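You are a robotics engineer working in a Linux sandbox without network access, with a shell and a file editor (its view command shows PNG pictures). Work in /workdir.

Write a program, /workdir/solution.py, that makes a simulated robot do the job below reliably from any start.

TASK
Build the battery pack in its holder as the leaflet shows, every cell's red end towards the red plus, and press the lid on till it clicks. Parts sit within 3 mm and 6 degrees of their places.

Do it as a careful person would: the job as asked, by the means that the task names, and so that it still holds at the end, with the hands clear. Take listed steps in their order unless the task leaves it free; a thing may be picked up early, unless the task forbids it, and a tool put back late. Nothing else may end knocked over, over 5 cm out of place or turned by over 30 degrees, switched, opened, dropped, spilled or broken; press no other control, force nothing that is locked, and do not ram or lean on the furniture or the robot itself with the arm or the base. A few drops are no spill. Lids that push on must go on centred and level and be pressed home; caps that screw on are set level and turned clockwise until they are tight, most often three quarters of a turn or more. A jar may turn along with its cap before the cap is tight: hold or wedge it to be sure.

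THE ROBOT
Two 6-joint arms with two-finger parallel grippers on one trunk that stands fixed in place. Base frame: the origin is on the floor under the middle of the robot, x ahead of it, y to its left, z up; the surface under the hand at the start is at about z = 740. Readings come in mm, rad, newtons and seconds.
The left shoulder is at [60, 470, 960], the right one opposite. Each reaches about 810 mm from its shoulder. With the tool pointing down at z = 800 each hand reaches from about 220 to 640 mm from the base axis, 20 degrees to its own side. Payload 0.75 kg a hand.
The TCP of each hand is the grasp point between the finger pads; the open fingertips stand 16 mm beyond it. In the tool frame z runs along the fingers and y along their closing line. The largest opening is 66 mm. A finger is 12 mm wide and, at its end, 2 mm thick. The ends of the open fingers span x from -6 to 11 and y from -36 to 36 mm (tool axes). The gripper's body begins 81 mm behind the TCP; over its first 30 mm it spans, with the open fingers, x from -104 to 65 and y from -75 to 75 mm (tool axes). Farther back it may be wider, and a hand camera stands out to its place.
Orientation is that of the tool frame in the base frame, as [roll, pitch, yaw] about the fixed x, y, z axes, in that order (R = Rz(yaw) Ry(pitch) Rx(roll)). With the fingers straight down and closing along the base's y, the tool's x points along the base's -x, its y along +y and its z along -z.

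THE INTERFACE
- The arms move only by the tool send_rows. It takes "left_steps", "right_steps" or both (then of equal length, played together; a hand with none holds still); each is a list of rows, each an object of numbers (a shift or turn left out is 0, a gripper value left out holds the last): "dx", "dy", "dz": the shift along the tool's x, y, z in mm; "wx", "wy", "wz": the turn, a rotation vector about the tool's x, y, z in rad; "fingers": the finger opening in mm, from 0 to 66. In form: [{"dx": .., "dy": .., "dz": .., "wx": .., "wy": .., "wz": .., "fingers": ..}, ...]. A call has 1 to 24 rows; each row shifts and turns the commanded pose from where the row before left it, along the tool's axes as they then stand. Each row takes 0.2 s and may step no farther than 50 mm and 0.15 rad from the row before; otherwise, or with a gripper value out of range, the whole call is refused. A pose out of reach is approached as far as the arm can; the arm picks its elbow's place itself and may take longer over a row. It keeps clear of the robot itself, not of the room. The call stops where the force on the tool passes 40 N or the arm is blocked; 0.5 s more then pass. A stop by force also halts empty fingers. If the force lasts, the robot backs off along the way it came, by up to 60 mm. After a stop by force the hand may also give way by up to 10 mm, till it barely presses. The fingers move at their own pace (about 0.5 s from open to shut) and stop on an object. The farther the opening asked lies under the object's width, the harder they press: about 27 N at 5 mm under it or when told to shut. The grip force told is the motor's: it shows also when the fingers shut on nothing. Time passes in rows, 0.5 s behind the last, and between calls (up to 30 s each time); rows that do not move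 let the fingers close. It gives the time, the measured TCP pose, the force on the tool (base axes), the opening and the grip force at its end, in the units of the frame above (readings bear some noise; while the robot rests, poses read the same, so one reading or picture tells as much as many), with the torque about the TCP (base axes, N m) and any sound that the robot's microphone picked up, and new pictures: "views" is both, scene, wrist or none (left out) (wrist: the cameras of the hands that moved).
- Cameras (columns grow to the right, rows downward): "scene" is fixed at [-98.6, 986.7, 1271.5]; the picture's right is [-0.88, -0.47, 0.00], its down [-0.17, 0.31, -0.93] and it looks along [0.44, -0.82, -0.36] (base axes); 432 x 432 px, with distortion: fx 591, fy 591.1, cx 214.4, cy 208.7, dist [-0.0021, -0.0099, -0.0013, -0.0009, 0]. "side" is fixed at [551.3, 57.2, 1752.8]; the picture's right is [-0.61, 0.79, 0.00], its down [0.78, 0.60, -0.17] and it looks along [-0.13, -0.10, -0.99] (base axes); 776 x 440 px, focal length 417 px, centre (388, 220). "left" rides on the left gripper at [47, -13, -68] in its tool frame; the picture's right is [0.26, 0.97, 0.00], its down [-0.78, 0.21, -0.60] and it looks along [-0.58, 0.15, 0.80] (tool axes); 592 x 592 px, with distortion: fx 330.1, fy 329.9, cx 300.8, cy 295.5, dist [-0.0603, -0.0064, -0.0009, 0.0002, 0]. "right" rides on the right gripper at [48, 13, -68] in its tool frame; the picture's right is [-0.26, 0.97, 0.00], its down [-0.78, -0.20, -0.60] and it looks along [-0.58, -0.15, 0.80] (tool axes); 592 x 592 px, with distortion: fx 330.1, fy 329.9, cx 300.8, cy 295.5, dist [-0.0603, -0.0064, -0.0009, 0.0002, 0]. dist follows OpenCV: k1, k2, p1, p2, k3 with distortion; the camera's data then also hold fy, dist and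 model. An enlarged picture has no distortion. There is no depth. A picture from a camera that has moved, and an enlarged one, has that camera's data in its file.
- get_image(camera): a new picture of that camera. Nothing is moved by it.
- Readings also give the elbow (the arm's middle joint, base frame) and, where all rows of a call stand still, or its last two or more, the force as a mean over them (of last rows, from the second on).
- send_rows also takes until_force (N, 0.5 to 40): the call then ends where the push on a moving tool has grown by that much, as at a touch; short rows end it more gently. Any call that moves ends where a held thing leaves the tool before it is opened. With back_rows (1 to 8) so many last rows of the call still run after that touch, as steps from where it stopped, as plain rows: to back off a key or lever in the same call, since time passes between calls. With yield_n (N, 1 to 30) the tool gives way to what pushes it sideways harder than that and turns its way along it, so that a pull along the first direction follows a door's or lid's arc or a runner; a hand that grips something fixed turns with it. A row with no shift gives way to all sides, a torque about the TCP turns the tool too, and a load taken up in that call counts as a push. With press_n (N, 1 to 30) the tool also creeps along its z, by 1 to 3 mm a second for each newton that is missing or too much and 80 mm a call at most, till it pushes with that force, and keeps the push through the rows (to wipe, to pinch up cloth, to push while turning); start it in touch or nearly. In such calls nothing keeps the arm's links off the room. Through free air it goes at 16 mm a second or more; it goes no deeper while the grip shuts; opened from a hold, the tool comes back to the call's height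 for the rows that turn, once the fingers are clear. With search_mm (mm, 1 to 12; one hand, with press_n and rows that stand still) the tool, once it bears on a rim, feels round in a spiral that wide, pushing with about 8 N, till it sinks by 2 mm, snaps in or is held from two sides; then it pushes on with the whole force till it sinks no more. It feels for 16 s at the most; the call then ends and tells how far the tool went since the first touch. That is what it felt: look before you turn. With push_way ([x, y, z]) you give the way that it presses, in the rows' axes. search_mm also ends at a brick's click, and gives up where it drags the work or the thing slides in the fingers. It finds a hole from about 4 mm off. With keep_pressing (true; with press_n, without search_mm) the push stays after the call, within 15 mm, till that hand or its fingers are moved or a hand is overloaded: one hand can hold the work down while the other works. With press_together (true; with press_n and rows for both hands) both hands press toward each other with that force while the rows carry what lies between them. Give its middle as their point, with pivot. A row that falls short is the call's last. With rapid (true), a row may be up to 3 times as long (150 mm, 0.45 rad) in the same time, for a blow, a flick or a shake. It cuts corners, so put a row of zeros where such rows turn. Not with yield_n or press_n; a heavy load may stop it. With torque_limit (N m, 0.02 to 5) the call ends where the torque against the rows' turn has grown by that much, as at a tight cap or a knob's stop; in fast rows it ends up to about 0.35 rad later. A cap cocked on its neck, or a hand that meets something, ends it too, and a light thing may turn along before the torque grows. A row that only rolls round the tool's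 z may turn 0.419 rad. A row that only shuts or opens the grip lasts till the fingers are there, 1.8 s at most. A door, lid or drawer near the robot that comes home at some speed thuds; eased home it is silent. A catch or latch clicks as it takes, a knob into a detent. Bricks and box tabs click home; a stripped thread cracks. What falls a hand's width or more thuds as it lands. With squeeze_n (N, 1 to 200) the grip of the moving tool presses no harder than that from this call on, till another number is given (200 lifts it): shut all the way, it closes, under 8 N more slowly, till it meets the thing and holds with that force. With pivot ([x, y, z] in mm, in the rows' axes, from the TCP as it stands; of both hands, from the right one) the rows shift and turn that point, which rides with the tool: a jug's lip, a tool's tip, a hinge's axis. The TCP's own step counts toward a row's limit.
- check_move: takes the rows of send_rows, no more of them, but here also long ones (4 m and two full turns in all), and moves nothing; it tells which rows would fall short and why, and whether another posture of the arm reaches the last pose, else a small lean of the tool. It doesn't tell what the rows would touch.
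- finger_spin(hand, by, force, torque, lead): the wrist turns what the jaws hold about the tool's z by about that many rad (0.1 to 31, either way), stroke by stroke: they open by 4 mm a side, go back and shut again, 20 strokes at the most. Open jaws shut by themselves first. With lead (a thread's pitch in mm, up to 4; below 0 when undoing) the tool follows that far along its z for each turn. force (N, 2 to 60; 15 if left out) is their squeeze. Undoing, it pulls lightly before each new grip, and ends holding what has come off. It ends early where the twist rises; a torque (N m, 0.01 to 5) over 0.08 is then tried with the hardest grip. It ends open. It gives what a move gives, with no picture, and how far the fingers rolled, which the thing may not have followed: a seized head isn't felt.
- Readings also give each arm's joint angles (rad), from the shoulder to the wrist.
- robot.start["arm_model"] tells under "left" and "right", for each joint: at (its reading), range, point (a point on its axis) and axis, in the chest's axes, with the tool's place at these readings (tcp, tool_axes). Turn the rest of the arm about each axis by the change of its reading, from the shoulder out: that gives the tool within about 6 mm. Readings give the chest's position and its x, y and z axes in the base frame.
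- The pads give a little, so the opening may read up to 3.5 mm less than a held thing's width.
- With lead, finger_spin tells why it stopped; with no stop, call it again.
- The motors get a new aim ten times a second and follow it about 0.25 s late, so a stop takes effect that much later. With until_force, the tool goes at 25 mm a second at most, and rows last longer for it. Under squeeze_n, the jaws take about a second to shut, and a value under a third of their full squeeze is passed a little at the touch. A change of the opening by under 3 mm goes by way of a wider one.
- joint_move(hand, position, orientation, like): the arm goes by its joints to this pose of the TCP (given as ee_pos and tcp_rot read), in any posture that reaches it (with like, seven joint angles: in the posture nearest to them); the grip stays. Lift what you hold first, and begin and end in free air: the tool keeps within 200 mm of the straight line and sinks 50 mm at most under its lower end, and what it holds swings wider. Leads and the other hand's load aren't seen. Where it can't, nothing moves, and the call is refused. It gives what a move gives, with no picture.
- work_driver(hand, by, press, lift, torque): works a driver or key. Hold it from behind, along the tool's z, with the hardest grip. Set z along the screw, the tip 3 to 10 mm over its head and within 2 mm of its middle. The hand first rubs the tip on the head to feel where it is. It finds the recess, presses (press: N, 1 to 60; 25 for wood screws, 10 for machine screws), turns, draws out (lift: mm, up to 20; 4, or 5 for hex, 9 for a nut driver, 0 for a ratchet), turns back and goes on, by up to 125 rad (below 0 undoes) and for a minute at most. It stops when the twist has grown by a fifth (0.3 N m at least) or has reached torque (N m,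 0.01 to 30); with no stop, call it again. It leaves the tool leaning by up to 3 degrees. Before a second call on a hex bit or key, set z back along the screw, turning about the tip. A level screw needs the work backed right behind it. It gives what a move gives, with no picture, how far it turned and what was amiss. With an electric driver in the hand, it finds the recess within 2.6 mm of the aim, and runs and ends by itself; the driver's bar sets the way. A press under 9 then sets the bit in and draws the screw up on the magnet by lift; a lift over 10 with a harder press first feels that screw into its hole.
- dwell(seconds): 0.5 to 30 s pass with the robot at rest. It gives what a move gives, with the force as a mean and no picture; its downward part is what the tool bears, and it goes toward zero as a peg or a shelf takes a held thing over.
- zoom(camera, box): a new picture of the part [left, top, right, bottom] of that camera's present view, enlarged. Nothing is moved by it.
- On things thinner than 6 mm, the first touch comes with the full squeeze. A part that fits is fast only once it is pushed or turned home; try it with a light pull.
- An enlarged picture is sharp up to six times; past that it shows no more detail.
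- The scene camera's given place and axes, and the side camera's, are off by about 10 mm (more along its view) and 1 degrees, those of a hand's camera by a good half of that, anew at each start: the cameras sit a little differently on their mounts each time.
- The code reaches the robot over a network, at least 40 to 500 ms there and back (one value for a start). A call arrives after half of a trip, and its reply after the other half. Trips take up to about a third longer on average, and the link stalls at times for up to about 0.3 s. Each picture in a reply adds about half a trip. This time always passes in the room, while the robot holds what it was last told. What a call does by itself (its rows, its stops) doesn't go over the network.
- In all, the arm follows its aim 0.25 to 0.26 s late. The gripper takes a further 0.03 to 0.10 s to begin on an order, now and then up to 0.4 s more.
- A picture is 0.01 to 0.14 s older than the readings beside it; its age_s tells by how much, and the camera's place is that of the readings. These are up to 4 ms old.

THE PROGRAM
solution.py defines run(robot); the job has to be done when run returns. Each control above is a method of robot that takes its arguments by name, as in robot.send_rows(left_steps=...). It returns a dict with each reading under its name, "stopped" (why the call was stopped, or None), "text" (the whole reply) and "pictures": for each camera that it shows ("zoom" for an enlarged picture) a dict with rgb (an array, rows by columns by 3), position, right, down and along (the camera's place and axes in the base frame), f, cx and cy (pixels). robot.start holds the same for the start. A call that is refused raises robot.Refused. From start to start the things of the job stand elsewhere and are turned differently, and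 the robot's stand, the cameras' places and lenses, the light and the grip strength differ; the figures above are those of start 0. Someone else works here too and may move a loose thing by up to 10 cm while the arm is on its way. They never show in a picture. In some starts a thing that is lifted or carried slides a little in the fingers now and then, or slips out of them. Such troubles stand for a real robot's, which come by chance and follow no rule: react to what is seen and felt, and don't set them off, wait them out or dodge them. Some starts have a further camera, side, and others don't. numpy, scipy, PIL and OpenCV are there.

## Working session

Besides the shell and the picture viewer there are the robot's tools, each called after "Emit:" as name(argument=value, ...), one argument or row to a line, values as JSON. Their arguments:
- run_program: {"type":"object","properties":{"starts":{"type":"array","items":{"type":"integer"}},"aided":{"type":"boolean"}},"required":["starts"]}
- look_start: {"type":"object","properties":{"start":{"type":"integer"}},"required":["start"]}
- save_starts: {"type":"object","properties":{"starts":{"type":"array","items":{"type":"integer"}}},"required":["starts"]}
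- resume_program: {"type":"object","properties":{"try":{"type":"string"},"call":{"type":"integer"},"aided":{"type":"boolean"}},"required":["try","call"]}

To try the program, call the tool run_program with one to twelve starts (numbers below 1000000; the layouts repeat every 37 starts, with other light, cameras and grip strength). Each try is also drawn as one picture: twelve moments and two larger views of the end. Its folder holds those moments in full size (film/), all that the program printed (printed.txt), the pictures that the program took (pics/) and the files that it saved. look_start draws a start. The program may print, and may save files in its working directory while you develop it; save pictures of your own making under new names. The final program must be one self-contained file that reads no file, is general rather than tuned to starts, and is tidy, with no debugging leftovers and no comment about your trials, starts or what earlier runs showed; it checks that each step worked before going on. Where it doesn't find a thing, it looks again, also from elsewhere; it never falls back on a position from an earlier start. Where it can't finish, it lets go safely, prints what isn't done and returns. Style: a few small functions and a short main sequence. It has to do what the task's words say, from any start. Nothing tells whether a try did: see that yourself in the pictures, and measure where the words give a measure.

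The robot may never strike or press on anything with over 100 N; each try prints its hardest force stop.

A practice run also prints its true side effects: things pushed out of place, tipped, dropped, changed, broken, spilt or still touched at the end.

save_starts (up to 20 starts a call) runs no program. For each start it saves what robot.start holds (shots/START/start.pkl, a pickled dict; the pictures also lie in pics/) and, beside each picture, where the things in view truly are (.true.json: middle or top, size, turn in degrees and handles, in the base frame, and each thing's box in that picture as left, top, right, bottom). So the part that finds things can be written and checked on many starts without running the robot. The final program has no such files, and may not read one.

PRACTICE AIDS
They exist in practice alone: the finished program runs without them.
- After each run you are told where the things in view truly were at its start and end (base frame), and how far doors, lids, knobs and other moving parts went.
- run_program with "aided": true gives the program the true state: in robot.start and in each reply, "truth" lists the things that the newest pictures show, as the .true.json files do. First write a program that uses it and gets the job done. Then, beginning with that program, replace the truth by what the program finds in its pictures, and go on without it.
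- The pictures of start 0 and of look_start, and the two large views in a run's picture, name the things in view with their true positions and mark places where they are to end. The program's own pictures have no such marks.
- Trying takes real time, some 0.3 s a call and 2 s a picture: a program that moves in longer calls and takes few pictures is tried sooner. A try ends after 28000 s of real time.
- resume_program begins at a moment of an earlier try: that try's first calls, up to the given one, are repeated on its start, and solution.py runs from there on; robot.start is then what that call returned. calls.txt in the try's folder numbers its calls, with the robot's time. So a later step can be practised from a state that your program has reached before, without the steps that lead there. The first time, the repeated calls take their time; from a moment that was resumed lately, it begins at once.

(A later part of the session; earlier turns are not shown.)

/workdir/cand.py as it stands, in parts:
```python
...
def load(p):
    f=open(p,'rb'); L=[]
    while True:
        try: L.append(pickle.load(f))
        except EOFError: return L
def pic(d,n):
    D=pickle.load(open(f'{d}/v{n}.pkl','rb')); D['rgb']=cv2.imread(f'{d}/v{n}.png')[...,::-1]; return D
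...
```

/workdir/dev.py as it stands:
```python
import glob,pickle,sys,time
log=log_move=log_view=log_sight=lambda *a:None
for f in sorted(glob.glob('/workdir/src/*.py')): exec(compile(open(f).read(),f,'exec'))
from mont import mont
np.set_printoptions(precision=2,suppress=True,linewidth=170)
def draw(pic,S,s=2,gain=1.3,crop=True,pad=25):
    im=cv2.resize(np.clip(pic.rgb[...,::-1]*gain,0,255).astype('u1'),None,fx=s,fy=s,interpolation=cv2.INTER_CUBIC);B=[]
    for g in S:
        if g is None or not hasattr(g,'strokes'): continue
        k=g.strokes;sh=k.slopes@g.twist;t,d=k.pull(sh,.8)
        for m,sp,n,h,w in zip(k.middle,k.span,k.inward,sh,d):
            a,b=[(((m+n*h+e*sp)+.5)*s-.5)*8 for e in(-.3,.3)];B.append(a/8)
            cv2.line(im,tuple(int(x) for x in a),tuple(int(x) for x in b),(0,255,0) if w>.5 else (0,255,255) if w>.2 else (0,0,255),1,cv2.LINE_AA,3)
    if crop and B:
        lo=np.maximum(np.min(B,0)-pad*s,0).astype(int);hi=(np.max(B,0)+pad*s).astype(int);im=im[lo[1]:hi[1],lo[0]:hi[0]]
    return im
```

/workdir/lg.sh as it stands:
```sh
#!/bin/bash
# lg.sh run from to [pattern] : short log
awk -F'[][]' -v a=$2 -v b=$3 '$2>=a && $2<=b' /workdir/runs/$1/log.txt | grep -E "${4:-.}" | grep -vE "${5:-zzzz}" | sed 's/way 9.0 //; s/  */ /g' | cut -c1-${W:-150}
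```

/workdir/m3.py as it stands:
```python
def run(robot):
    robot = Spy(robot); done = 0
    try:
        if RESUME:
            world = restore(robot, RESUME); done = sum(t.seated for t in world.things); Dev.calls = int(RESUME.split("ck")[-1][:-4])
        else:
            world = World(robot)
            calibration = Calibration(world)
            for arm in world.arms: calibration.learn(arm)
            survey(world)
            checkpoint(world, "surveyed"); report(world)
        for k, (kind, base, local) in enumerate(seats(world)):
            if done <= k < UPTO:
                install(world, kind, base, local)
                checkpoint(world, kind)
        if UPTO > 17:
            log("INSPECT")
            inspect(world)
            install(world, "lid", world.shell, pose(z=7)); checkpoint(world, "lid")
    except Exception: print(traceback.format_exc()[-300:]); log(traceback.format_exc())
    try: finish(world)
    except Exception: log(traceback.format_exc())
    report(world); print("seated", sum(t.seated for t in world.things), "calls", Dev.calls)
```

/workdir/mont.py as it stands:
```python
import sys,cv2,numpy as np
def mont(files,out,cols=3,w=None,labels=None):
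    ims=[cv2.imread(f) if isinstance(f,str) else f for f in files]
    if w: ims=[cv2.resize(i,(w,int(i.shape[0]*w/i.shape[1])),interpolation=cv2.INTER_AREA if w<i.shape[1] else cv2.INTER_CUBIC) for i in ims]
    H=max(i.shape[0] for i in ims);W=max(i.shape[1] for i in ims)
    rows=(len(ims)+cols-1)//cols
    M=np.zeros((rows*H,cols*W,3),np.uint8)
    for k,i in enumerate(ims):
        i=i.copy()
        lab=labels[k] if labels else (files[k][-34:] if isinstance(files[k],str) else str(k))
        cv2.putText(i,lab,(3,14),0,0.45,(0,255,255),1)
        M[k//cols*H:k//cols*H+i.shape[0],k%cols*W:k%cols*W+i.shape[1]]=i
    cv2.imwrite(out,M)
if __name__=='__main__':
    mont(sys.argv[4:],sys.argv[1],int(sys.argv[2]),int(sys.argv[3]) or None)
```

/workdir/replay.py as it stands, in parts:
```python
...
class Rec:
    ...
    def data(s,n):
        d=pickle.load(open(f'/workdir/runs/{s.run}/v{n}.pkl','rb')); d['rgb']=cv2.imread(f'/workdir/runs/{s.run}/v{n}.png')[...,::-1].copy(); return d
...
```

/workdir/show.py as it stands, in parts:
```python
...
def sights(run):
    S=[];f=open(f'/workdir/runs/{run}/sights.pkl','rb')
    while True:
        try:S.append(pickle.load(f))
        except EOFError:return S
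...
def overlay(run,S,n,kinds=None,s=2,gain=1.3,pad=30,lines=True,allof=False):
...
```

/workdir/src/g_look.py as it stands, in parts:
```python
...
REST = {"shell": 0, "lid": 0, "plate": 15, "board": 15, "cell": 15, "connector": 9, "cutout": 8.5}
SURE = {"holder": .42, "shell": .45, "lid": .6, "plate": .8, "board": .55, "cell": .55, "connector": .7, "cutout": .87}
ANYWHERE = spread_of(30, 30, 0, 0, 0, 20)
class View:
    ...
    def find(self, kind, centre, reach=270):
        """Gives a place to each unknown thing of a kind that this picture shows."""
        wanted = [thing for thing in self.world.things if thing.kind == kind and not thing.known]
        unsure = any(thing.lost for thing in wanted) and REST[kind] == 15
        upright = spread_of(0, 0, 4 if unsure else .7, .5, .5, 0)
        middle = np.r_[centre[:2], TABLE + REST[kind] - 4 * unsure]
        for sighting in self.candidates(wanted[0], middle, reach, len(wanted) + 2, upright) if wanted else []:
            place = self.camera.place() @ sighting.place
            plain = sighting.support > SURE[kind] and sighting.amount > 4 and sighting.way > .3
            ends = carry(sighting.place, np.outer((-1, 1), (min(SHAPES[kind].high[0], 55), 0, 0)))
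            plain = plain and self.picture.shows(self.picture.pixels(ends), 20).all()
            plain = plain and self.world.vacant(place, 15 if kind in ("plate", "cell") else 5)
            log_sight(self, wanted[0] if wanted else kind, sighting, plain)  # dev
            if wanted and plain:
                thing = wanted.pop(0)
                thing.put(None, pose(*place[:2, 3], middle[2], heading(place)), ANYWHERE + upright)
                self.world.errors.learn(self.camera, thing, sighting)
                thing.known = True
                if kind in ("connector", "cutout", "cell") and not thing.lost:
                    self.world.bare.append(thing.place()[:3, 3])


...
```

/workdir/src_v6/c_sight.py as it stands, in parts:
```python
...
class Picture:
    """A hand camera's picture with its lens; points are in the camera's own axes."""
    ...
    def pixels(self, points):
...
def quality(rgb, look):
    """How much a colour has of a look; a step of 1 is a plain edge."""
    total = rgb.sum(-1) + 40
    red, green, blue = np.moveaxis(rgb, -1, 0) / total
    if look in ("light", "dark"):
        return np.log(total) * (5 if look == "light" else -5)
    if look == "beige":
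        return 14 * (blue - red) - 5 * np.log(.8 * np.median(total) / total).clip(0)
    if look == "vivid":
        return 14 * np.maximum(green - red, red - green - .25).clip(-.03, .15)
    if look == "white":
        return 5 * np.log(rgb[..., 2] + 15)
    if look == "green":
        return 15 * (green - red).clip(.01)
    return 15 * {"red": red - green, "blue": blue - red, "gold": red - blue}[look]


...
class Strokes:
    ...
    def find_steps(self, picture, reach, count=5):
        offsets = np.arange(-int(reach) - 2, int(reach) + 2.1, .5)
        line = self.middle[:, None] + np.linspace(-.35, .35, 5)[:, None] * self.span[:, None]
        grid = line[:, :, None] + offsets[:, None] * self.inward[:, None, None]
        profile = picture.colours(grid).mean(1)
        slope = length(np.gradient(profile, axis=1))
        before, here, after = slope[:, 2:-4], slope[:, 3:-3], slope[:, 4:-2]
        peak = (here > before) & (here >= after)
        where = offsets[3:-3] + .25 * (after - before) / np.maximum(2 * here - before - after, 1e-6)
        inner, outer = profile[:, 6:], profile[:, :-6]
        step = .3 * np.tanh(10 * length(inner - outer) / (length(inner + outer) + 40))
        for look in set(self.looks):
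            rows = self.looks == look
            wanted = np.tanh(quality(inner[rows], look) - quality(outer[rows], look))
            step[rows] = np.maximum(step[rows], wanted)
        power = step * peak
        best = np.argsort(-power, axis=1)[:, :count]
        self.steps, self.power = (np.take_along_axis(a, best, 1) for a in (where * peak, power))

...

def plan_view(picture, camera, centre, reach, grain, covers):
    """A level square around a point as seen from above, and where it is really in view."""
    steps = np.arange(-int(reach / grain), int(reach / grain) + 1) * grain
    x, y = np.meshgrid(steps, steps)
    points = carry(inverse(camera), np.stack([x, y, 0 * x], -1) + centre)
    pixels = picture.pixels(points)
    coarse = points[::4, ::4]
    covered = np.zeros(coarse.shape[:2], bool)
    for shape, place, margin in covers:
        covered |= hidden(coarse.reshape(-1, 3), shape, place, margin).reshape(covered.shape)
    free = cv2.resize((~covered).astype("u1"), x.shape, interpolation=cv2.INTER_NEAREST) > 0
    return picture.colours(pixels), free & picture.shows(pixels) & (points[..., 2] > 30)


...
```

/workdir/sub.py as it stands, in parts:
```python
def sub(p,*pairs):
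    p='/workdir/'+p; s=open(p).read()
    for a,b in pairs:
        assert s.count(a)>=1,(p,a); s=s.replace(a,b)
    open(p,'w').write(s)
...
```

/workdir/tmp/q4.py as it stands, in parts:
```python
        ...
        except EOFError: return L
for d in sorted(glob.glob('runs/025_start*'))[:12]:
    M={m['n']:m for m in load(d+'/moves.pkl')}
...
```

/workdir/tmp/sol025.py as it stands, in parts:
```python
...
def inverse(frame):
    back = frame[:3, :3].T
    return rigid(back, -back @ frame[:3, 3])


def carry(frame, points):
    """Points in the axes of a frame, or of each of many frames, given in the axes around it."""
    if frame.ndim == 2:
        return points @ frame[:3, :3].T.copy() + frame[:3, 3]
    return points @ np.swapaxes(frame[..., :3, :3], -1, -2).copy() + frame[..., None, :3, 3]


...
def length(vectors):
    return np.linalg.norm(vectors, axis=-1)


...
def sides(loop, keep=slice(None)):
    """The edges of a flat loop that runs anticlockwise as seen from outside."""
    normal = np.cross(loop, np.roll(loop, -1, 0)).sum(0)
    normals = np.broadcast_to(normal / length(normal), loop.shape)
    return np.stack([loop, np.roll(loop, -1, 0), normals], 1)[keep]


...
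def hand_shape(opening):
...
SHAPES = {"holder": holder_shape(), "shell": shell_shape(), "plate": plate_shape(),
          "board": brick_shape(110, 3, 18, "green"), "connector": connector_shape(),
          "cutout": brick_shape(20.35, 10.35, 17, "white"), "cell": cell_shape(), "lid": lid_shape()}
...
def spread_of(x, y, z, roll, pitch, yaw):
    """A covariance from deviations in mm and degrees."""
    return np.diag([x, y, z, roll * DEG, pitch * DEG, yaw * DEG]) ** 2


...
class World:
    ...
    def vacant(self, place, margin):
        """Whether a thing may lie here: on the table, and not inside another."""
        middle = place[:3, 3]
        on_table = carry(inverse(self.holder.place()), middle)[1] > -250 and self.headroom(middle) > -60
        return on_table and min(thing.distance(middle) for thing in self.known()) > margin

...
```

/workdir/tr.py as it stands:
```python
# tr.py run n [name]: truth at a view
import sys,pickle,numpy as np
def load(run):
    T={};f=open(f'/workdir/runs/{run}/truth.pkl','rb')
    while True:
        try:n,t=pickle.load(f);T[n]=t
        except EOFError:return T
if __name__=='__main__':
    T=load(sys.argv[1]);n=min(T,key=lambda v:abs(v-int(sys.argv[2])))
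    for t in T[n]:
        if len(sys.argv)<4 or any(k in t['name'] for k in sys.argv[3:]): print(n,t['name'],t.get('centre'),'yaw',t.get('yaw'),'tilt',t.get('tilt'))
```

```bash
cd /workdir; cat > e2.py <<'E'
from sub import *
sub('src/c_sight.py',('''def plan_view(''','''def right_colours(picture, kind, place):
    """Whether a thin part has its own colour on top, and the brown of stand or table on both sides."""
    lines = np.array([[(x, y, 9) for x in np.linspace(-25, 25, 15)] for y in (0, -14, 14)])
    colours = np.median(picture.colours(picture.pixels(carry(place, lines))), 1)
    return (quality(colours[0], "green") > 1) == (kind == "board") and quality(colours[1:], "gold").min() > .35


def plan_view('''))
sub('src/g_look.py',('''            plain = plain and self.world.vacant(''','''            plain = plain and (kind not in ("plate", "board") or right_colours(self.picture, kind, sighting.place))
            plain = plain and self.world.vacant('''),('"lid": .6,','"lid": .77,'))
E
python e2.py; ./mk.sh m3.py; cat > feat2.py <<'E'
from cand import *
O=pickle.load(open('tmp/cand.pkl','rb'))
for kind in ('plate','board'):
  for tr in (True,False):
    B=[o for o in O if o['kind']==kind and o['sup']>SURE[kind] and o['amt']>4 and o['true']==tr]
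    R=[right_colours(Picture(pic(o['d'],o['n'])),kind,o['place']) for o in B]
    print(kind,tr,len(B),sum(R),[(o['d'][-2:],o['n'],o['sup']) for o,r in zip(B,R) if r!=tr])
E
python feat2.py; python st.py 025 2000 | tr ' ' '\n' | tr -d '\n' | sed 's/start/\nstart/g' | grep -o -E "^start[0-9]+|\[[0-9]+\](cell|lid)[^[]*[?LS][^[]*" | tr '\n' ' ' | sed 's/start/\nstart/g'
```

```text
plate True 155 155 []
plate False 43 1 [('67', 56, 0.87)]
board True 52 52 []
board False 16 2 [('79', 54, 0.82), ('79', 110, 0.69)]

start75 [1077]cellL:+ [1112]cellR>:FLS [1164]cellL:xx+ [1442]cellL:+ [1507]cellL:+ [1642]cellL:+ [1674]cellR>:LS [1712]cellL:xx+ [1768]cellR:+?*5L [1900]lidL:+F 
start76 [431]cellL:+ [502]cellL:x+?*5L [564]cellL:S [648]cellL:+??? [717]cellL:x+ [822]cellL:+ [889]cellL:LS [934]cellR:+? [979]lidL>:tL [1022]lidL:t [1054]lidL:axxax*4tL [1246]lidL:xaxaaaxxt [1419]lidL:+F 
start78 [1456]cellL:LS [1466]cellL:+ [1502]cellL:S [1508]cellL:+ [1572]cellL:x+ [1645]cellL:x+ [1723]cellL:x+ [1839]cellL:+ [1907]cellL:+ [1942]cellR:+? [1987]lidL:x*8t [2109]lidL:S [2115]lidL:x*4axx+F 
start79 
start82 [440]cellL:a+ [476]cellL:a+ [554]cellR>:LS [590]cellL:+ [657]cellL:+ [781]cellL:+ [845]cellL:x+ [934]lidL:xx+FF 
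start87 [1139]cellR:+??? [1289]cellL:+ [1482]lidL>:t [1645]lidR:xxxaxaaatL [1801]lidL:+F 
start88 [366]cellL:+ [425]cellL:x+ [497]cellL:x+ [579]cellL:+? [650]cellL:+ [714]cellL:+ [784]cellL:+ [853]cellL:+ [936]lidL>:t [972]lidL:x+(snap) 
start89 [1196]cellR:+?*5L [1244]cellR:FLS?*5L [1276]cellL:L*6S?*5L [1298]cellL:L*6S?*5L [1320]cellL:L*6S?*5L [1342]cellL:L*6S?*5L [1364]cellL:L*6S?*5L [1386]cellL:L*6S?*5L [1408]cellL:L*6S?*5L [1430]cellL:L*6S?*5L!<run_path>.Trouble:acellcouldnotbeputin 
start97 [1696]lidL>:t 
start98 [627]cellR:FLS [682]cellR:x+? [934]cellR:+?*4 [995]lidL:ax+F 
start107 [1199]lidL:HL [1222]lidL:HL [1244]lidL>:tL 
start109 [576]cellR:ax+?? [673]cellR:aa+?? [730]cellR:+?*5L [776]cellR:FLS [861]cellR:x+?*4 [916]cellR:+?*5L [960]cellR:LS?? [1032]lidL:HL [1049]lidL>:t 
```

```bash
cd /workdir; W=170 ./lg.sh 025_start76 535 566 "view|cell|rest|down|above"; python tr.py 025_start76 563 cell shell;  echo; W=170 ./lg.sh 025_start109 750 790 "view|cell|rest|down|above" | head -40; python tr.py 025_start109 775 cell shell
```

```text
[538] view left tool (566.9 59.7 800.6 | -170.2 -35.4 -96.4) open 16.7
[538] see cell 0.46/20 (567.1 107.4 760.2 | -0.3 0.3 -91.0) [-0.15 0.03 0.08 0.02 -0.04 0.01]
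[538] see cell 0.73/33 (567.9 38.3 790.7 | 7.9 -0.1 -90.8) [ 0.02 -0.04 0.02 -0.04 0.07 0.02]
[538] TRUE cell off [-1.64 -0.07 -0.7 ] rel [-0.14 0.48 0.08] tilt 24 mine 7.9 yaw 0.8
[543] above [-0.44 0.1 1.15 0.27 -0.23 -0.17]
[546] down 11.0 [ -0.47 -1.49 -12.47 -0.03 0.02 -0.24]
[551] view left tool (567.0 59.3 814.2 | -169.7 -35.9 -96.4) open 66.0
[551] see cell 0.44/25 (567.2 106.9 760.3 | -0.6 0.3 -90.9) [-0.1 -0.44 0.06 -0.21 0.04 0.11]
[551] NOT cell 0.72/35 (567.1 40.6 768.8 | -1.7 -0.8 -90.7) [-2.77 0.22 8.66 -1.48 -0.75 -0.13]
[551] rest cell False [-2.77 0.22 8.66 -1.48 -0.75 -0.13]
[553] view left tool (538.6 86.3 838.9 | 179.9 -30.1 -60.0) open 66.0
[553] see cell 0.75/14 (567.3 106.8 760.2 | -0.5 0.3 -90.8) [-0.06 -0.21 -0.02 0.01 0.01 0.06]
[553] NOT cell 0.71/33 (566.5 42.4 771.2 | -1.6 -3.1 -90.9) [-4.62 -0.5 11.07 -1.38 -3.01 -0.32]
[553] rest cell False [-4.62 -0.5 11.07 -1.38 -3.01 -0.32]
[558] view right tool (538.5 -9.5 844.0 | 162.5 -28.9 88.5) open 66.0
[558] see cell 0.41/9 (567.4 106.8 760.3 | -0.5 0.3 -90.8) [-0.04 -0.05 0.08 0. -0.06 -0. ]
[558] NOT cell 0.77/29 (564.4 35.0 770.6 | -1.4 -2.5 -91.3) [ 2.7 -2.57 10.46 -1.17 -2.42 -0.82]
[558] rest cell False [ 2.7 -2.57 10.46 -1.17 -2.42 -0.82]
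[560] view right tool (527.9 -23.1 885.5 | 162.7 -28.7 88.3) open 66.0
[560] NOT cell 0.34/10 (567.5 106.8 760.3 | -0.5 0.2 -90.8) [-0.03 -0.07 0.02 0.01 -0.04 0.01]
[560] NOT cell 0.63/24 (564.8 37.2 769.5 | -0.4 8.5 -88.5) [ 0.58 -2.38 9.42 -0.31 8.54 2.12]
[560] rest cell False [ 0.58 -2.38 9.42 -0.31 8.54 2.12]
[564] view left tool (549.4 111.0 888.0 | -162.7 -28.7 -108.6) open 66.0
[564] see cell 0.53/18 (567.6 106.8 760.2 | -0.4 0.3 -90.8) [-0.04 -0.05 -0.02 0.06 0.01 0.02]
[564] NOT cell 0.80/20 (566.7 39.1 764.2 | -0.5 -3.2 -91.0) [-1.44 -0.46 4.13 -0.22 -3.18 -0.41]
[564] rest cell False [-1.44 -0.46 4.13 -0.22 -3.18 -0.41]
[564] LOST cell (567.2 37.7 760.1 | -0.3 -0.0 -90.6)
[564] PLAN cell 6.14 left at (566.7 39.1 764.2 | -0.5 -3.2 -91.0) grip (-19.9 -1.4 10.2 | -9.7 34.6 174.4) direct True
564 grey pack shell [559.0, 40.0, 754.0] yaw -90.0 tilt 0
564 lithium cell [566.0, 40.0, 760.0] yaw -90.0 tilt 31
564 lithium cell [566.0, 109.0, 760.0] yaw -90.0 tilt 11
564 lithium cell [485.0, -172.0, 755.0] yaw -89.0 tilt 9
564 lithium cell [487.0, -256.0, 755.0] yaw -89.0 tilt 9
564 lithium cell [523.0, -171.0, 755.0] yaw 91.0 tilt 9
564 lithium cell [525.0, -255.0, 755.0] yaw -88.0 tilt 9
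564 lithium cell [561.0, -170.0, 755.0] yaw 91.0 tilt 9
564 lithium cell [563.0, -254.0, 755.0] yaw -89.0 tilt 9

[751] view right tool (495.3 -16.4 803.4 | 171.4 -13.8 91.4) open 17.2
[751] NOT cell 0.27/10 (518.2 -16.4 759.9 | -0.1 0.3 -90.4) [-0.11 0.04 0.04 -0. 0.11 -0.01]
[751] NOT cell 0.00/0 (518.0 -84.9 760.1 | -0.8 0.0 -90.5) [-0. 0. -0. -0. 0. 0.]
[751] see cell 0.76/24 (519.7 52.9 760.3 | 0.0 0.0 -90.4) [ 0.06 0.23 0.07 -0.05 -0.03 -0.01]
[751] see cell 0.61/17 (496.6 53.8 760.1 | -0.1 0.2 -90.4) [-0.03 0.05 0.01 0.02 0.07 -0.08]
[751] see cell 0.70/27 (497.1 -15.9 792.0 | 8.3 0.2 -90.8) [-0.06 -0.03 0.14 0.01 0.11 -0.09]
[751] TRUE cell off [-5.98 -2.34 -0.57] rel [-0.05 0.61 -0.28] tilt 2 mine 8.3 yaw 0.7
[757] above [ 0.19 -0.46 0.57 0.05 -0.52 -0. ]
[759] down 11.0 [ 0.79 -3.26 -11.78 0.68 0.2 -0.05]
[764] view right tool (491.6 -16.4 820.5 | 170.8 -14.4 91.7) open 66.0
[764] see cell 0.50/29 (518.6 -16.6 759.9 | -0.5 0.3 -90.4) [-0.22 0.35 0.05 -0.34 0.12 -0.06]
[764] see cell 0.67/22 (518.2 -85.4 760.2 | -0.8 -0.1 -90.4) [ 0.11 -0.06 0.11 -0.02 -0.13 0.02]
[764] see cell 0.73/25 (519.6 52.5 760.3 | 0.1 0.1 -90.4) [ 0.07 0.01 0.01 0.07 0. -0.02]
[764] NOT cell 0.34/19 (496.6 53.5 760.1 | -0.1 0.2 -90.2) [-0.08 -0.04 0.02 -0.06 0.03 0.11]
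[764] NOT cell 0.74/29 (496.6 -14.0 767.7 | -0.4 2.5 -90.6) [-2.15 0.08 7.67 -0.14 2.43 -0.1 ]
[764] rest cell False [-2.15 0.08 7.67 -0.14 2.43 -0.1 ]
[766] view right tool (476.0 -56.4 842.6 | 164.9 -14.0 103.9) open 66.0
[766] NOT cell 0.23/17 (518.6 -16.8 760.0 | -0.1 0.3 -90.4) [-0.03 0.06 0.1 0.19 0.02 -0.01]
[766] see cell 0.49/13 (518.2 -85.5 760.1 | -0.8 -0.0 -90.4) [ 0.09 -0.02 -0.01 -0.02 0.03 0. ]
[766] see cell 0.62/12 (519.5 52.5 760.3 | 0.1 0.1 -90.4) [-0.01 0.01 0.04 0.03 -0.01 -0. ]
[766] see cell 0.39/8 (496.7 53.4 760.1 | -0.1 0.2 -90.3) [-0.01 0.02 0.02 -0. -0.04 0.01]
[766] NOT cell 0.77/33 (494.9 -16.7 768.9 | -0.3 -3.6 -91.2) [ 0.5 -1.57 8.85 -0.07 -3.66 -0.79]
[766] rest cell False [ 0.5 -1.57 8.85 -0.07 -3.66 -0.79]
[770] view left tool (476.6 14.4 857.7 | -164.2 -14.1 -104.0) open 65.8
[770] see cell 0.41/17 (518.5 -16.6 760.1 | -0.1 0.3 -90.4) [-0.05 0.08 0.13 0.22 -0.03 0.02]
[770] see cell 0.79/4 (518.2 -85.4 760.1 | -0.8 -0.0 -90.4) [-0.01 0.02 0.02 0.04 0.01 -0.01]
[770] see cell 0.56/19 (519.5 52.7 760.3 | 0.2 0.1 -90.3) [ 0. 0.04 0.03 0.09 0.05 -0.02]
[770] NOT cell 0.34/10 (496.7 53.5 760.1 | -0.1 0.2 -90.3) [ 0.02 0.09 0. -0.02 0. -0.03]
[770] NOT cell 0.65/33 (495.6 -16.0 765.7 | -6.1 0.6 -90.5) [-0.04 -0.86 5.67 -5.84 0.53 -0.1 ]
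[770] rest cell False [-0.04 -0.86 5.67 -5.84 0.53 -0.1 ]
[772] view left tool (467.3 20.5 897.8 | -164.6 -14.3 -103.9) open 65.8
[772] see cell 0.35/14 (518.4 -16.5 760.1 | -0.1 0.3 -90.3) [-0.05 0.04 0.04 0.08 -0.01 -0. ]
[772] see cell 0.75/4 (518.2 -85.3 760.1 | -0.9 -0.0 -90.4) [ 0. -0. -0. -0.01 -0. 0. ]
[772] see cell 0.59/16 (519.4 52.8 760.3 | 0.3 0.1 -90.3) [ 0.01 0.04 0.02 0.05 0.03 -0.01]
[772] see cell 0.36/9 (496.6 53.6 760.1 | -0.1 0.2 -90.2) [ 0.04 0.06 0. -0.02 0.02 -0.01]
[772] NOT cell 0.67/25 (494.4 -15.7 768.0 | 0.9 7.4 -89.3) [-0.26 -2.04 7.89 1.07 7.39 1.04]
[772] rest cell False [-0.26 -2.04 7.89 1.07 7.39 1.04]
[776] view right tool (483.4 -61.6 896.7 | 164.6 -14.2 124.1) open 66.0
[776] NOT cell 0.24/12 (518.5 -16.5 760.1 | -0.0 0.3 -90.3) [-0.05 0.02 0.06 0.03 0.02 -0. ]
[776] NOT cell 0.32/9 (518.3 -85.5 760.1 | -0.9 0.1 -90.3) [ 0.13 -0.02 -0.03 -0.01 0.07 0.01]
776 grey pack shell [508.0, -10.0, 754.0] yaw -90.0 tilt 0
776 lithium cell [493.0, -11.0, 760.0] yaw -90.0 tilt 35
776 lithium cell [517.0, 59.0, 760.0] yaw -90.0 tilt 9
776 lithium cell [516.0, -80.0, 760.0] yaw -90.0 tilt 27
776 lithium cell [465.0, -322.0, 755.0] yaw -88.0 tilt 9
776 lithium cell [516.0, -10.0, 760.0] yaw -90.0 tilt 9
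776 lithium cell [503.0, -321.0, 755.0] yaw -88.0 tilt 9
776 lithium cell [494.0, 59.0, 760.0] yaw -90.0 tilt 27
776 lithium cell [541.0, -320.0, 755.0] yaw -88.0 tilt 9
```

```bash
cd /workdir; python show.py s=1 cols=3 lines=1 025_start76 551:cell 553:cell 558:cell 025_start109 764:cell 766:cell 770:cell
```

```text
(no output)
```

View /workdir/tmp/m.png

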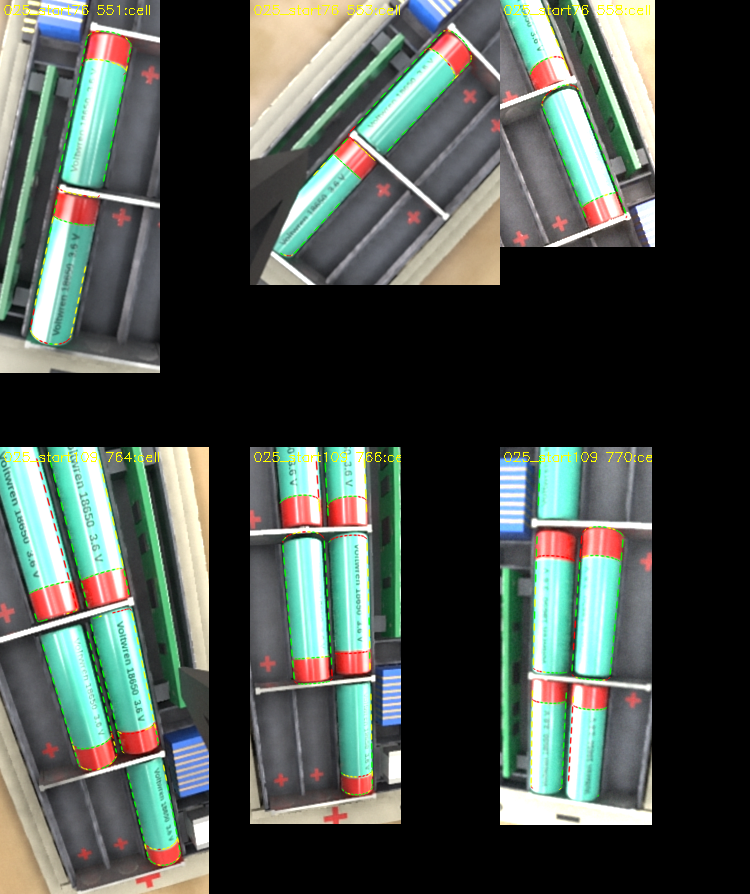

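```bash
cd /workdir; cat replay.py; cat s1.py | head -30; cat show.py; cat b4.py
```

```text
# offline access to recorded views
import os; os.environ['OMP_NUM_THREADS']=os.environ['OPENBLAS_NUM_THREADS']='1'
from dev import *
import show,re,dev
class Rec:
    def __init__(s,run):
        s.run=run; s.views={}; s.S=show.sights(run)
        for l in open(f'/workdir/runs/{run}/log.txt'):
            m=re.match(r'\[(\d+)\] view (\w+) .* open ([\d.]+)',l)
            if m: s.views[int(m[1])]=(m[2],float(m[3]))
        s.start=pickle.load(open(f"/workdir/shots/{int(run.split('start')[1])%37}/start.pkl",'rb'))
    def data(s,n):
        d=pickle.load(open(f'/workdir/runs/{s.run}/v{n}.pkl','rb')); d['rgb']=cv2.imread(f'/workdir/runs/{s.run}/v{n}.png')[...,::-1].copy(); return d
    def get_image(s,camera): return {'pictures':{camera:s.data(s.n)}}
    def view(s,w,n):
        name,op=s.views[n]; arm=w.arms[name=='right']; s.n=n; arm.opening=op; arm.tool.shape=hand_shape(round(op,1)); return View(arm)
    def kinds(s,n): return [(g['kind'],g['ok']) for g in s.S if g['n']==n]
# re-run recorded sightings with present code
from replay import *
from multiprocessing import Pool
def again(r,g,pic=None,spread=None,place=None):
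    p,s,cov=g['args']; pic=pic or Picture(r.data(g['n']))
    cov=[(SHAPES[k] if k!='hand' else hand_shape(round(g['opening'],1)),P.astype(float),m) for k,P,m in cov]
    return Sighting(pic,SHAPES[g['kind']],p if place is None else place,s if spread is None else spread,cov)
def f(run):
    r=Rec(run); out=[]; old={}
    for l in open(f'runs/{run}/log.txt'):
        m=re.match(r'\[(\d+)\]\s+(see|NOT) (\w+) ([\d.]+)/(\d+) way (\S+)',l)
        if m: old.setdefault(int(m[1]),[]).append((m[3],float(m[4]),float(m[5]),float(m[6])))
    for n in sorted(old)[:70]:
        G=[g for g in r.S if g['n']==n]; pic=Picture(r.data(G[0]['n'])) if G else None
        for g,o in zip(G,old[n]):
            if g['kind']!=o[0] or o[2]<2 or g['kind']=='hand': continue
            s=again(r,g,pic); held=length(g['place'][:3,3]-g['tool'][:3,3])<60 and g['opening']<30
            out.append((run,n,g['kind'],g['ok'],o[3]!=9,held,o[1],s.support,s.amount,between(g['place'],s.place)))
    return out
if __name__=='__main__':
    R=sum(Pool(2).map(f,sys.argv[1:]),[]); pickle.dump(R,open('tmp/s1.pkl','wb'))
    for kind in SHAPES:
        for name,sel in (('find ok',lambda x:x[4] and x[3]),('find no',lambda x:x[4] and not x[3]),('held',lambda x:not x[4] and x[5]),('track',lambda x:not x[4] and not x[5] and x[8]>6)):
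            X=[x for x in R if x[2]==kind and sel(x)]
            if X: print(kind,name,len(X),'old',np.quantile([x[6] for x in X],(0,.1,.5,.9,1)),'new',np.quantile([x[7] for x in X],(0,.1,.5,.9,1)),'moved>1mm',sum(length(x[9][:3])>1 for x in X))
# show.py run n[:kind] ... -> overlays
import sys,pickle,glob,json,cv2,numpy as np
from mont import mont
def sights(run):
    S=[];f=open(f'/workdir/runs/{run}/sights.pkl','rb')
    while True:
        try:S.append(pickle.load(f))
        except EOFError:return S
def picfile(run,n,arm=None): return f'/workdir/runs/{run}/v{n}.png'
def overlay(run,S,n,kinds=None,s=2,gain=1.3,pad=30,lines=True,allof=False):
    G=[g for g in S if g['n']==n];im=cv2.imread(picfile(run,n))
    im=cv2.resize(np.clip(im*float(gain),0,255).astype('u1'),None,fx=s,fy=s,interpolation=cv2.INTER_CUBIC);B=[]
    for g in G:
        if kinds and g['kind'] not in kinds: continue
        if not kinds and not g['ok'] and not allof: continue
        for x,y,a,b,w in np.array(g['lines'],float):
            p,q=[((np.array([x+e*a,y+e*b])+.5)*s-.5)*8 for e in(-.3,.3)];B.append(p/8)
            if lines: cv2.line(im,tuple(int(v) for v in p),tuple(int(v) for v in q),(0,255,0) if w>.5 else (0,255,255) if w>.2 else (0,0,255),1,cv2.LINE_AA,3)
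    if kinds and B:
        lo=np.maximum(np.min(B,0)-pad*s,0).astype(int);hi=(np.max(B,0)+pad*s).astype(int);im=im[lo[1]:hi[1],lo[0]:hi[0]]
    return im
if __name__=='__main__':
    A=[];Lb=[];run=None;opt=dict(s=1.,gain=1.3,pad=30,cols=3,w=0,lines=1)
    for a in sys.argv[1:]:
        if '=' in a: k,v=a.split('=');opt[k]=float(v);continue
        if 'start' in a: run=a;S=sights(run);continue
        n,*k=a.split(':');n=min((int(f.split('/v')[-1][:-4]) for f in glob.glob(f'/workdir/runs/{run}/v*.png')),key=lambda v:abs(v-int(n)));a=':'.join([str(n)]+k);A.append(overlay(run,S,int(n),k,opt['s'],opt['gain'],opt['pad'],opt['lines'],True));Lb.append(run+' '+a)
    mont(A,'/workdir/tmp/m.png',min(len(A),int(opt['cols'])),int(opt['w']) or None,Lb)
# supports in the view after a release: true seat, and seats that are wrong by a propped pose
from s1 import *
TIGHT=spread_of(.9,.9,.3,1.5,.5,1.2)
DEP={"shell": 6.1, "plate": 10, "board": 8, "connector": 10, "cutout": 8, "cell": 18, "lid": 5.5}
def g1(run):
    r=Rec(run); out=[]; last=None; tab=False; todo=[]
    for l in open(f'runs/{run}/log.txt'):
        w=l.split()
        if len(w)>1 and w[1]=='table': tab=True
        if len(w)>1 and w[1]=='PLAN': tab=False
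        if len(w)>2 and w[1]=='rest' and not tab: todo.append((int(w[0][1:-1]),w[2],l))
    for n,kind,l in todo:
        G=[g for g in r.S if g['n']==n and g['kind']==kind]
        if not G: continue
        g=G[-1]; miss=np.array([float(x) for x in re.findall(r'-?[\d.]+(?:e-?\d+)?',l.split('True')[-1].split('False')[-1])])*[1,1,1,DEG,DEG,DEG]
        P=g['args'][0]; pic=Picture(r.data(n)); h=SHAPES[kind].high[0]; d=DEP[kind]/2
        s=again(r,g,pic,TIGHT,P); loose=again(r,g,pic,spread_of(3,3,4,8,8,5),P)
        bad=[again(r,g,pic,TIGHT,P@inverse(pose(z=k*d,pitch=sg*k*d/h))).support for k in(1,.6) for sg in(1,-1)]
        out.append((run[-2:],n,kind,s.support,s.amount,loose.support,length(between(P,loose.place)[:3]),bad))
    return out
R=sum(Pool(2).map(g1,[os.path.basename(d) for d in sorted(glob.glob('runs/022_start*'))]),[])
pickle.dump(R,open('tmp/b4.pkl','wb'))
for kind in DEP:
    X=[x for x in R if x[2]==kind]
    if not X: continue
    q=(0,.05,.25,.5,.75,.95,1)
    print(kind,len(X),'true',np.quantile([x[3] for x in X],q),'amount',np.quantile([x[4] for x in X],(0,.5)))
    print('   propped',np.quantile([b for x in X for b in x[7][:2]],q),' half',np.quantile([b for x in X for b in x[7][2:]],q))
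    print('   loose gain',np.quantile([x[5]-x[3] for x in X],q),'off',np.quantile([x[6] for x in X],q))
```

```bash
cd /workdir; cat dev.py | head; python - <<'E'
import cv2,numpy as np,show
A=[]
for run,n,box in (('025_start76',551,None),('025_start109',764,None),('025_start109',766,None)):
    S=show.sights(run); G=[g for g in S if g['n']==n and g['kind']=='cell'][-1:]
    a=show.overlay(run,G,n,['cell'],3,1.0,12,True,True); b=show.overlay(run,G,n,['cell'],3,1.0,12,False,True); A+=[a,b]
from mont import mont
mont(A,'tmp/m.png',6,None,['']*6)
E
```

```text
import glob,pickle,sys,time
log=log_move=log_view=log_sight=lambda *a:None
for f in sorted(glob.glob('/workdir/src/*.py')): exec(compile(open(f).read(),f,'exec'))
from mont import mont
np.set_printoptions(precision=2,suppress=True,linewidth=170)
def draw(pic,S,s=2,gain=1.3,crop=True,pad=25):
    im=cv2.resize(np.clip(pic.rgb[...,::-1]*gain,0,255).astype('u1'),None,fx=s,fy=s,interpolation=cv2.INTER_CUBIC);B=[]
    for g in S:
        if g is None or not hasattr(g,'strokes'): continue
        k=g.strokes;sh=k.slopes@g.twist;t,d=k.pull(sh,.8)
```

View /workdir/tmp/m.png

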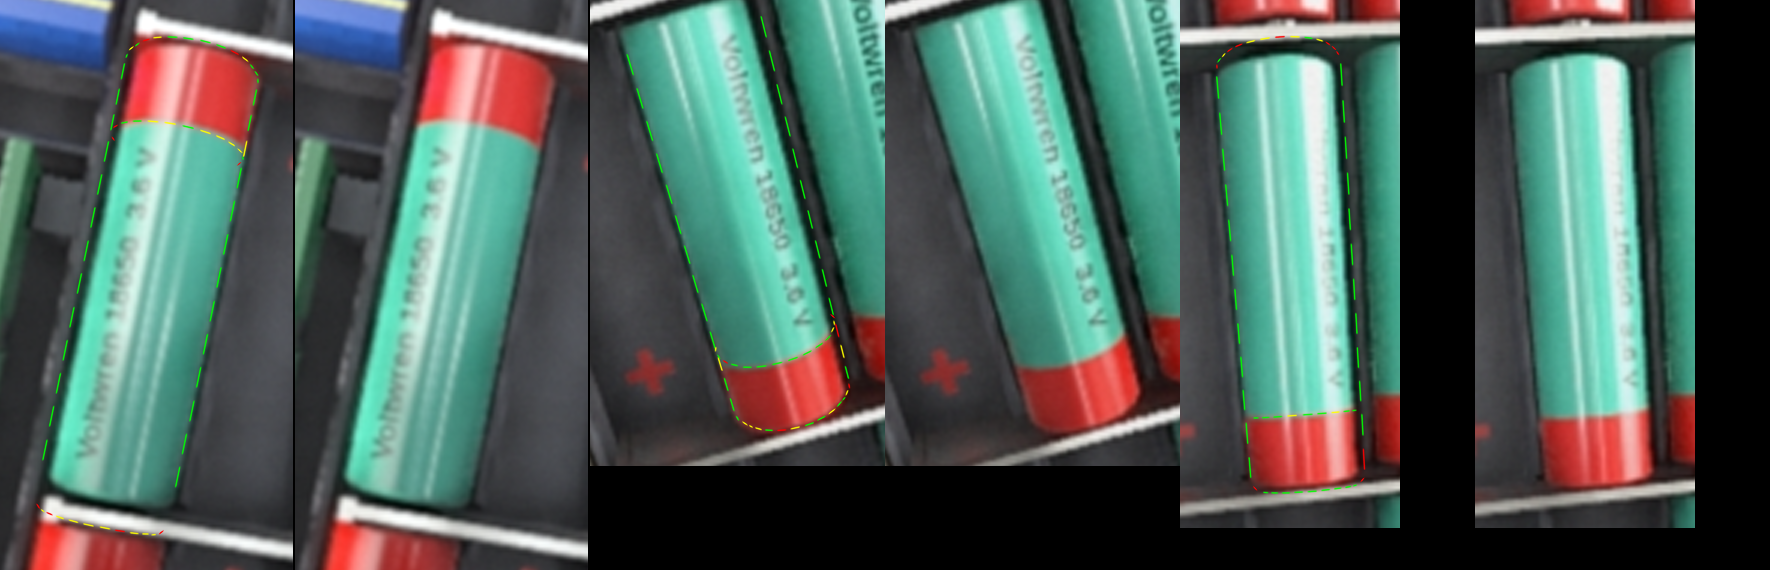

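```bash
cd /workdir; cat > b5.py <<'E'
# edge-finder variants on recorded sightings
from s1 import *
import random
src=open('src/c_sight.py').read()
V={'old':[],
 'ring':[("peak = (here > before) & (here >= after)","peak = (here > before) & (here >= after) & (here > .4 * maximum_filter1d(here, 13))")],
 'chroma':[("    if look == \"green\":\n        return 15 * (green - red).clip(.01)","    if look == \"green\":\n        return ((green - red) * total / 25).clip(.15)\n    if look == \"red\":\n        return (red - green) * total / 25")]}
V['both']=V['ring']+V['chroma']
V['ring25']=[(V['ring'][0][0],V['ring'][0][1].replace('.4','.25'))]
def use(v):
    s=src
    for a,b in V[v]:
        assert a in s; s=s.replace(a,b)
    G=dict(vars(dev)); exec(s,G); return G
GV={v:use(v) for v in V}
def g1(run):
    r=Rec(run); rng=random.Random(0); out=[]
    T=[g for g in r.S if g['args'] is not None and g['kind']!='hand' and len(g['lines'])>15 and g['n']>80 and np.sqrt(g['args'][1][0,0])<2]
    for kind in SHAPES:
      for held in (0,1):
        B=[g for g in T if g['kind']==kind and (length(g['place'][:3,3]-g['tool'][:3,3])<45 and g['opening']<30 and kind not in('holder','shell'))==held]; rng.shuffle(B)
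        for g in B[:(10 if kind=='cell' and not held else 2)]:
            p,s,cov=g['args']; pic=Picture(r.data(g['n']))
            cov=[(SHAPES[k] if k!='hand' else hand_shape(round(g['opening'],1)),P.astype(float),m) for k,P,m in cov]
            row={}
            for v,G in GV.items():
                a=G['Sighting'](pic,SHAPES[kind],p,s,cov); b=G['Sighting'](pic,SHAPES[kind],p,spread_of(3,3,4,8,8,5) if kind not in('holder','shell','lid') else spread_of(3,3,3,1,1,1),cov)
                c=SHAPES[kind].corners
                row[v]=(a.support,b.support-a.support,length(carry(inverse(p)@b.place,c)-c).max())
            out.append((run,g['n'],kind,held,row))
    return out
R=sum(Pool(2).map(g1,[os.path.basename(d) for d in sorted(glob.glob('runs/025_start*'))]),[])
pickle.dump(R,open('tmp/b5.pkl','wb'))
for kind in SHAPES:
  for held in (0,1):
    X=[x[4] for x in R if x[2]==kind and x[3]==held]
    if X:
        print(kind,'held'*held,len(X))
        for v in V:
            A=np.array([x[v] for x in X]); print('   %-7s'%v,'sup',np.quantile(A[:,0],(.05,.25,.5,.9)),'gain',np.quantile(A[:,1],(.5,.9,.97)),'off',np.quantile(A[:,2],(.5,.75,.9)))
E
time python b5.py
```

```text
holder  24
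   old     sup [0.48 0.58 0.64 0.75] gain [0.   0.01 0.03] off [0.86 1.38 1.51]
   ring    sup [0.47 0.58 0.62 0.75] gain [0.   0.01 0.03] off [0.85 1.25 1.42]
   chroma  sup [0.48 0.58 0.64 0.75] gain [0.   0.01 0.03] off [0.86 1.37 1.52]
   both    sup [0.47 0.58 0.62 0.75] gain [0.   0.01 0.03] off [0.85 1.26 1.42]
   ring25  sup [0.48 0.58 0.63 0.75] gain [0.   0.01 0.03] off [0.86 1.38 1.51]
shell  24
   old     sup [0.28 0.64 0.69 0.75] gain [0.   0.04 0.17] off [1.13 2.09 4.39]
   ring    sup [0.27 0.6  0.66 0.73] gain [0.   0.06 0.17] off [1.15 2.14 4.49]
   chroma  sup [0.28 0.63 0.69 0.75] gain [0.   0.04 0.17] off [1.14 2.09 4.36]
   both    sup [0.26 0.6  0.66 0.73] gain [0.   0.06 0.17] off [1.14 2.12 4.98]
   ring25  sup [0.28 0.63 0.68 0.74] gain [0.   0.04 0.18] off [1.14 2.22 4.4 ]
plate  24
   old     sup [0.28 0.68 0.82 0.96] gain [0.05 0.35 0.66] off [1.93 2.69 5.4 ]
   ring    sup [0.23 0.65 0.82 0.96] gain [0.05 0.37 0.7 ] off [1.93 2.74 5.39]
   chroma  sup [0.28 0.68 0.82 0.96] gain [0.05 0.35 0.66] off [1.93 2.69 5.4 ]
   both    sup [0.23 0.65 0.82 0.96] gain [0.05 0.37 0.7 ] off [1.93 2.74 5.39]
   ring25  sup [0.24 0.65 0.82 0.96] gain [0.05 0.37 0.7 ] off [1.93 2.71 5.39]
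plate held 16
   old     sup [0.74 0.94 0.96 0.98] gain [0.   0.01 0.13] off [0.9  1.55 2.57]
   ring    sup [0.74 0.94 0.96 0.98] gain [0.   0.01 0.13] off [0.9  1.55 2.57]
   chroma  sup [0.74 0.94 0.96 0.98] gain [0.   0.01 0.13] off [0.9  1.55 2.57]
   both    sup [0.74 0.94 0.96 0.98] gain [0.   0.01 0.13] off [0.9  1.55 2.57]
   ring25  sup [0.74 0.94 0.96 0.98] gain [0.   0.01 0.13] off [0.9  1.55 2.57]
board  22
   old     sup [0.3  0.47 0.57 0.69] gain [0.03 0.3  0.46] off [2.97 4.49 5.33]
   ring    sup [0.3  0.46 0.57 0.69] gain [0.05 0.3  0.46] off [2.65 4.15 5.36]
   chroma  sup [0.43 0.71 0.81 0.89] gain [0.01 0.06 0.2 ] off [1.16 1.68 2.39]
   both    sup [0.44 0.71 0.81 0.89] gain [0.01 0.07 0.21] off [1.09 1.5  1.91]
   ring25  sup [0.3  0.46 0.57 0.69] gain [0.04 0.3  0.46] off [3.03 4.17 5.36]
board held 15
   old     sup [0.65 0.66 0.67 0.73] gain [0.01 0.06 0.08] off [1.44 2.03 2.61]
   ring    sup [0.63 0.63 0.66 0.71] gain [0.01 0.05 0.07] off [1.31 1.9  2.76]
   chroma  sup [0.63 0.64 0.66 0.71] gain [0.04 0.08 0.1 ] off [1.9  2.27 3.18]
   both    sup [0.6  0.64 0.65 0.69] gain [0.04 0.1  0.12] off [1.92 2.38 3.66]
   ring25  sup [0.62 0.66 0.66 0.72] gain [0.02 0.06 0.09] off [1.43 1.99 2.37]
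connector  22
   old     sup [0.86 0.89 0.94 0.98] gain [0.02 0.06 0.09] off [0.89 1.11 1.38]
   ring    sup [0.86 0.89 0.94 0.98] gain [0.02 0.06 0.08] off [0.89 1.11 1.4 ]
   chroma  sup [0.86 0.89 0.94 0.98] gain [0.02 0.06 0.09] off [0.89 1.11 1.38]
   both    sup [0.86 0.89 0.94 0.98] gain [0.02 0.06 0.08] off [0.89 1.11 1.4 ]
   ring25  sup [0.86 0.89 0.94 0.98] gain [0.02 0.06 0.08] off [0.89 1.11 1.38]
connector held 22
   old     sup [0.89 0.91 0.93 0.97] gain [0.01 0.02 0.04] off [0.68 1.25 1.44]
   ring    sup [0.89 0.91 0.93 0.97] gain [0.01 0.03 0.04] off [0.68 1.24 1.46]
   chroma  sup [0.89 0.91 0.93 0.97] gain [0.01 0.02 0.04] off [0.68 1.25 1.44]
   both    sup [0.89 0.91 0.93 0.97] gain [0.01 0.03 0.04] off [0.68 1.24 1.46]
   ring25  sup [0.89 0.91 0.93 0.97] gain [0.01 0.03 0.04] off [0.68 1.25 1.46]
cutout  22
   old     sup [0.77 0.94 0.97 0.99] gain [0.02 0.03 0.14] off [1.16 1.61 2.06]
   ring    sup [0.76 0.94 0.97 0.99] gain [0.02 0.03 0.14] off [1.17 1.61 2.06]
   chroma  sup [0.77 0.94 0.97 0.99] gain [0.02 0.03 0.14] off [1.16 1.61 2.06]
   both    sup [0.76 0.94 0.97 0.99] gain [0.02 0.03 0.14] off [1.17 1.61 2.06]
   ring25  sup [0.77 0.94 0.97 0.99] gain [0.02 0.03 0.14] off [1.16 1.61 2.06]
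cell  110
   old     sup [0.27 0.51 0.66 0.84] gain [0.04 0.4  0.51] off [2.48 5.54 6.94]
   ring    sup [0.25 0.5  0.65 0.84] gain [0.04 0.42 0.51] off [2.25 4.63 6.84]
   chroma  sup [0.37 0.64 0.82 0.93] gain [0.02 0.34 0.53] off [1.71 2.44 4.4 ]
   both    sup [0.32 0.64 0.81 0.92] gain [0.02 0.34 0.55] off [1.81 2.81 4.92]
   ring25  sup [0.27 0.51 0.66 0.84] gain [0.04 0.4  0.52] off [2.27 4.16 6.68]
cell held 22
   old     sup [0.67 0.71 0.76 0.87] gain [0.01 0.05 0.06] off [0.74 1.27 2.48]
   ring    sup [0.64 0.7  0.76 0.86] gain [0.01 0.05 0.06] off [0.76 1.45 2.52]
   chroma  sup [0.64 0.71 0.76 0.85] gain [0.01 0.04 0.05] off [0.8  1.48 2.49]
   both    sup [0.6  0.7  0.76 0.85] gain [0.01 0.05 0.06] off [0.81 1.47 2.5 ]
   ring25  sup [0.67 0.71 0.76 0.86] gain [0.01 0.04 0.06] off [0.74 1.5  2.51]
lid  20
   old     sup [0.37 0.76 0.81 0.88] gain [0.   0.14 0.47] off [2.09 5.8  9.01]
   ring    sup [0.35 0.76 0.8  0.88] gain [0.   0.14 0.48] off [1.93 5.79 9.01]
   chroma  sup [0.37 0.76 0.81 0.88] gain [0.   0.14 0.47] off [2.09 5.8  9.01]
   both    sup [0.35 0.76 0.8  0.88] gain [0.   0.14 0.48] off [1.93 5.79 9.01]
   ring25  sup [0.36 0.76 0.8  0.88] gain [0.   0.14 0.48] off [1.94 5.79 9.01]
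lid held 8
   old     sup [0.64 0.67 0.69 0.82] gain [0.03 0.12 0.12] off [2.84 3.44 6.23]
   ring    sup [0.63 0.68 0.72 0.81] gain [0.03 0.11 0.12] off [2.85 3.42 6.32]
   chroma  sup [0.64 0.67 0.69 0.82] gain [0.03 0.12 0.12] off [2.84 3.44 6.23]
   both    sup [0.63 0.68 0.72 0.81] gain [0.03 0.11 0.12] off [2.85 3.42 6.32]
   ring25  sup [0.64 0.67 0.72 0.82] gain [0.03 0.11 0.12] off [2.85 3.43 6.35]
real	0m50.871s
user	1m34.695s
sys	0m0.497s
```

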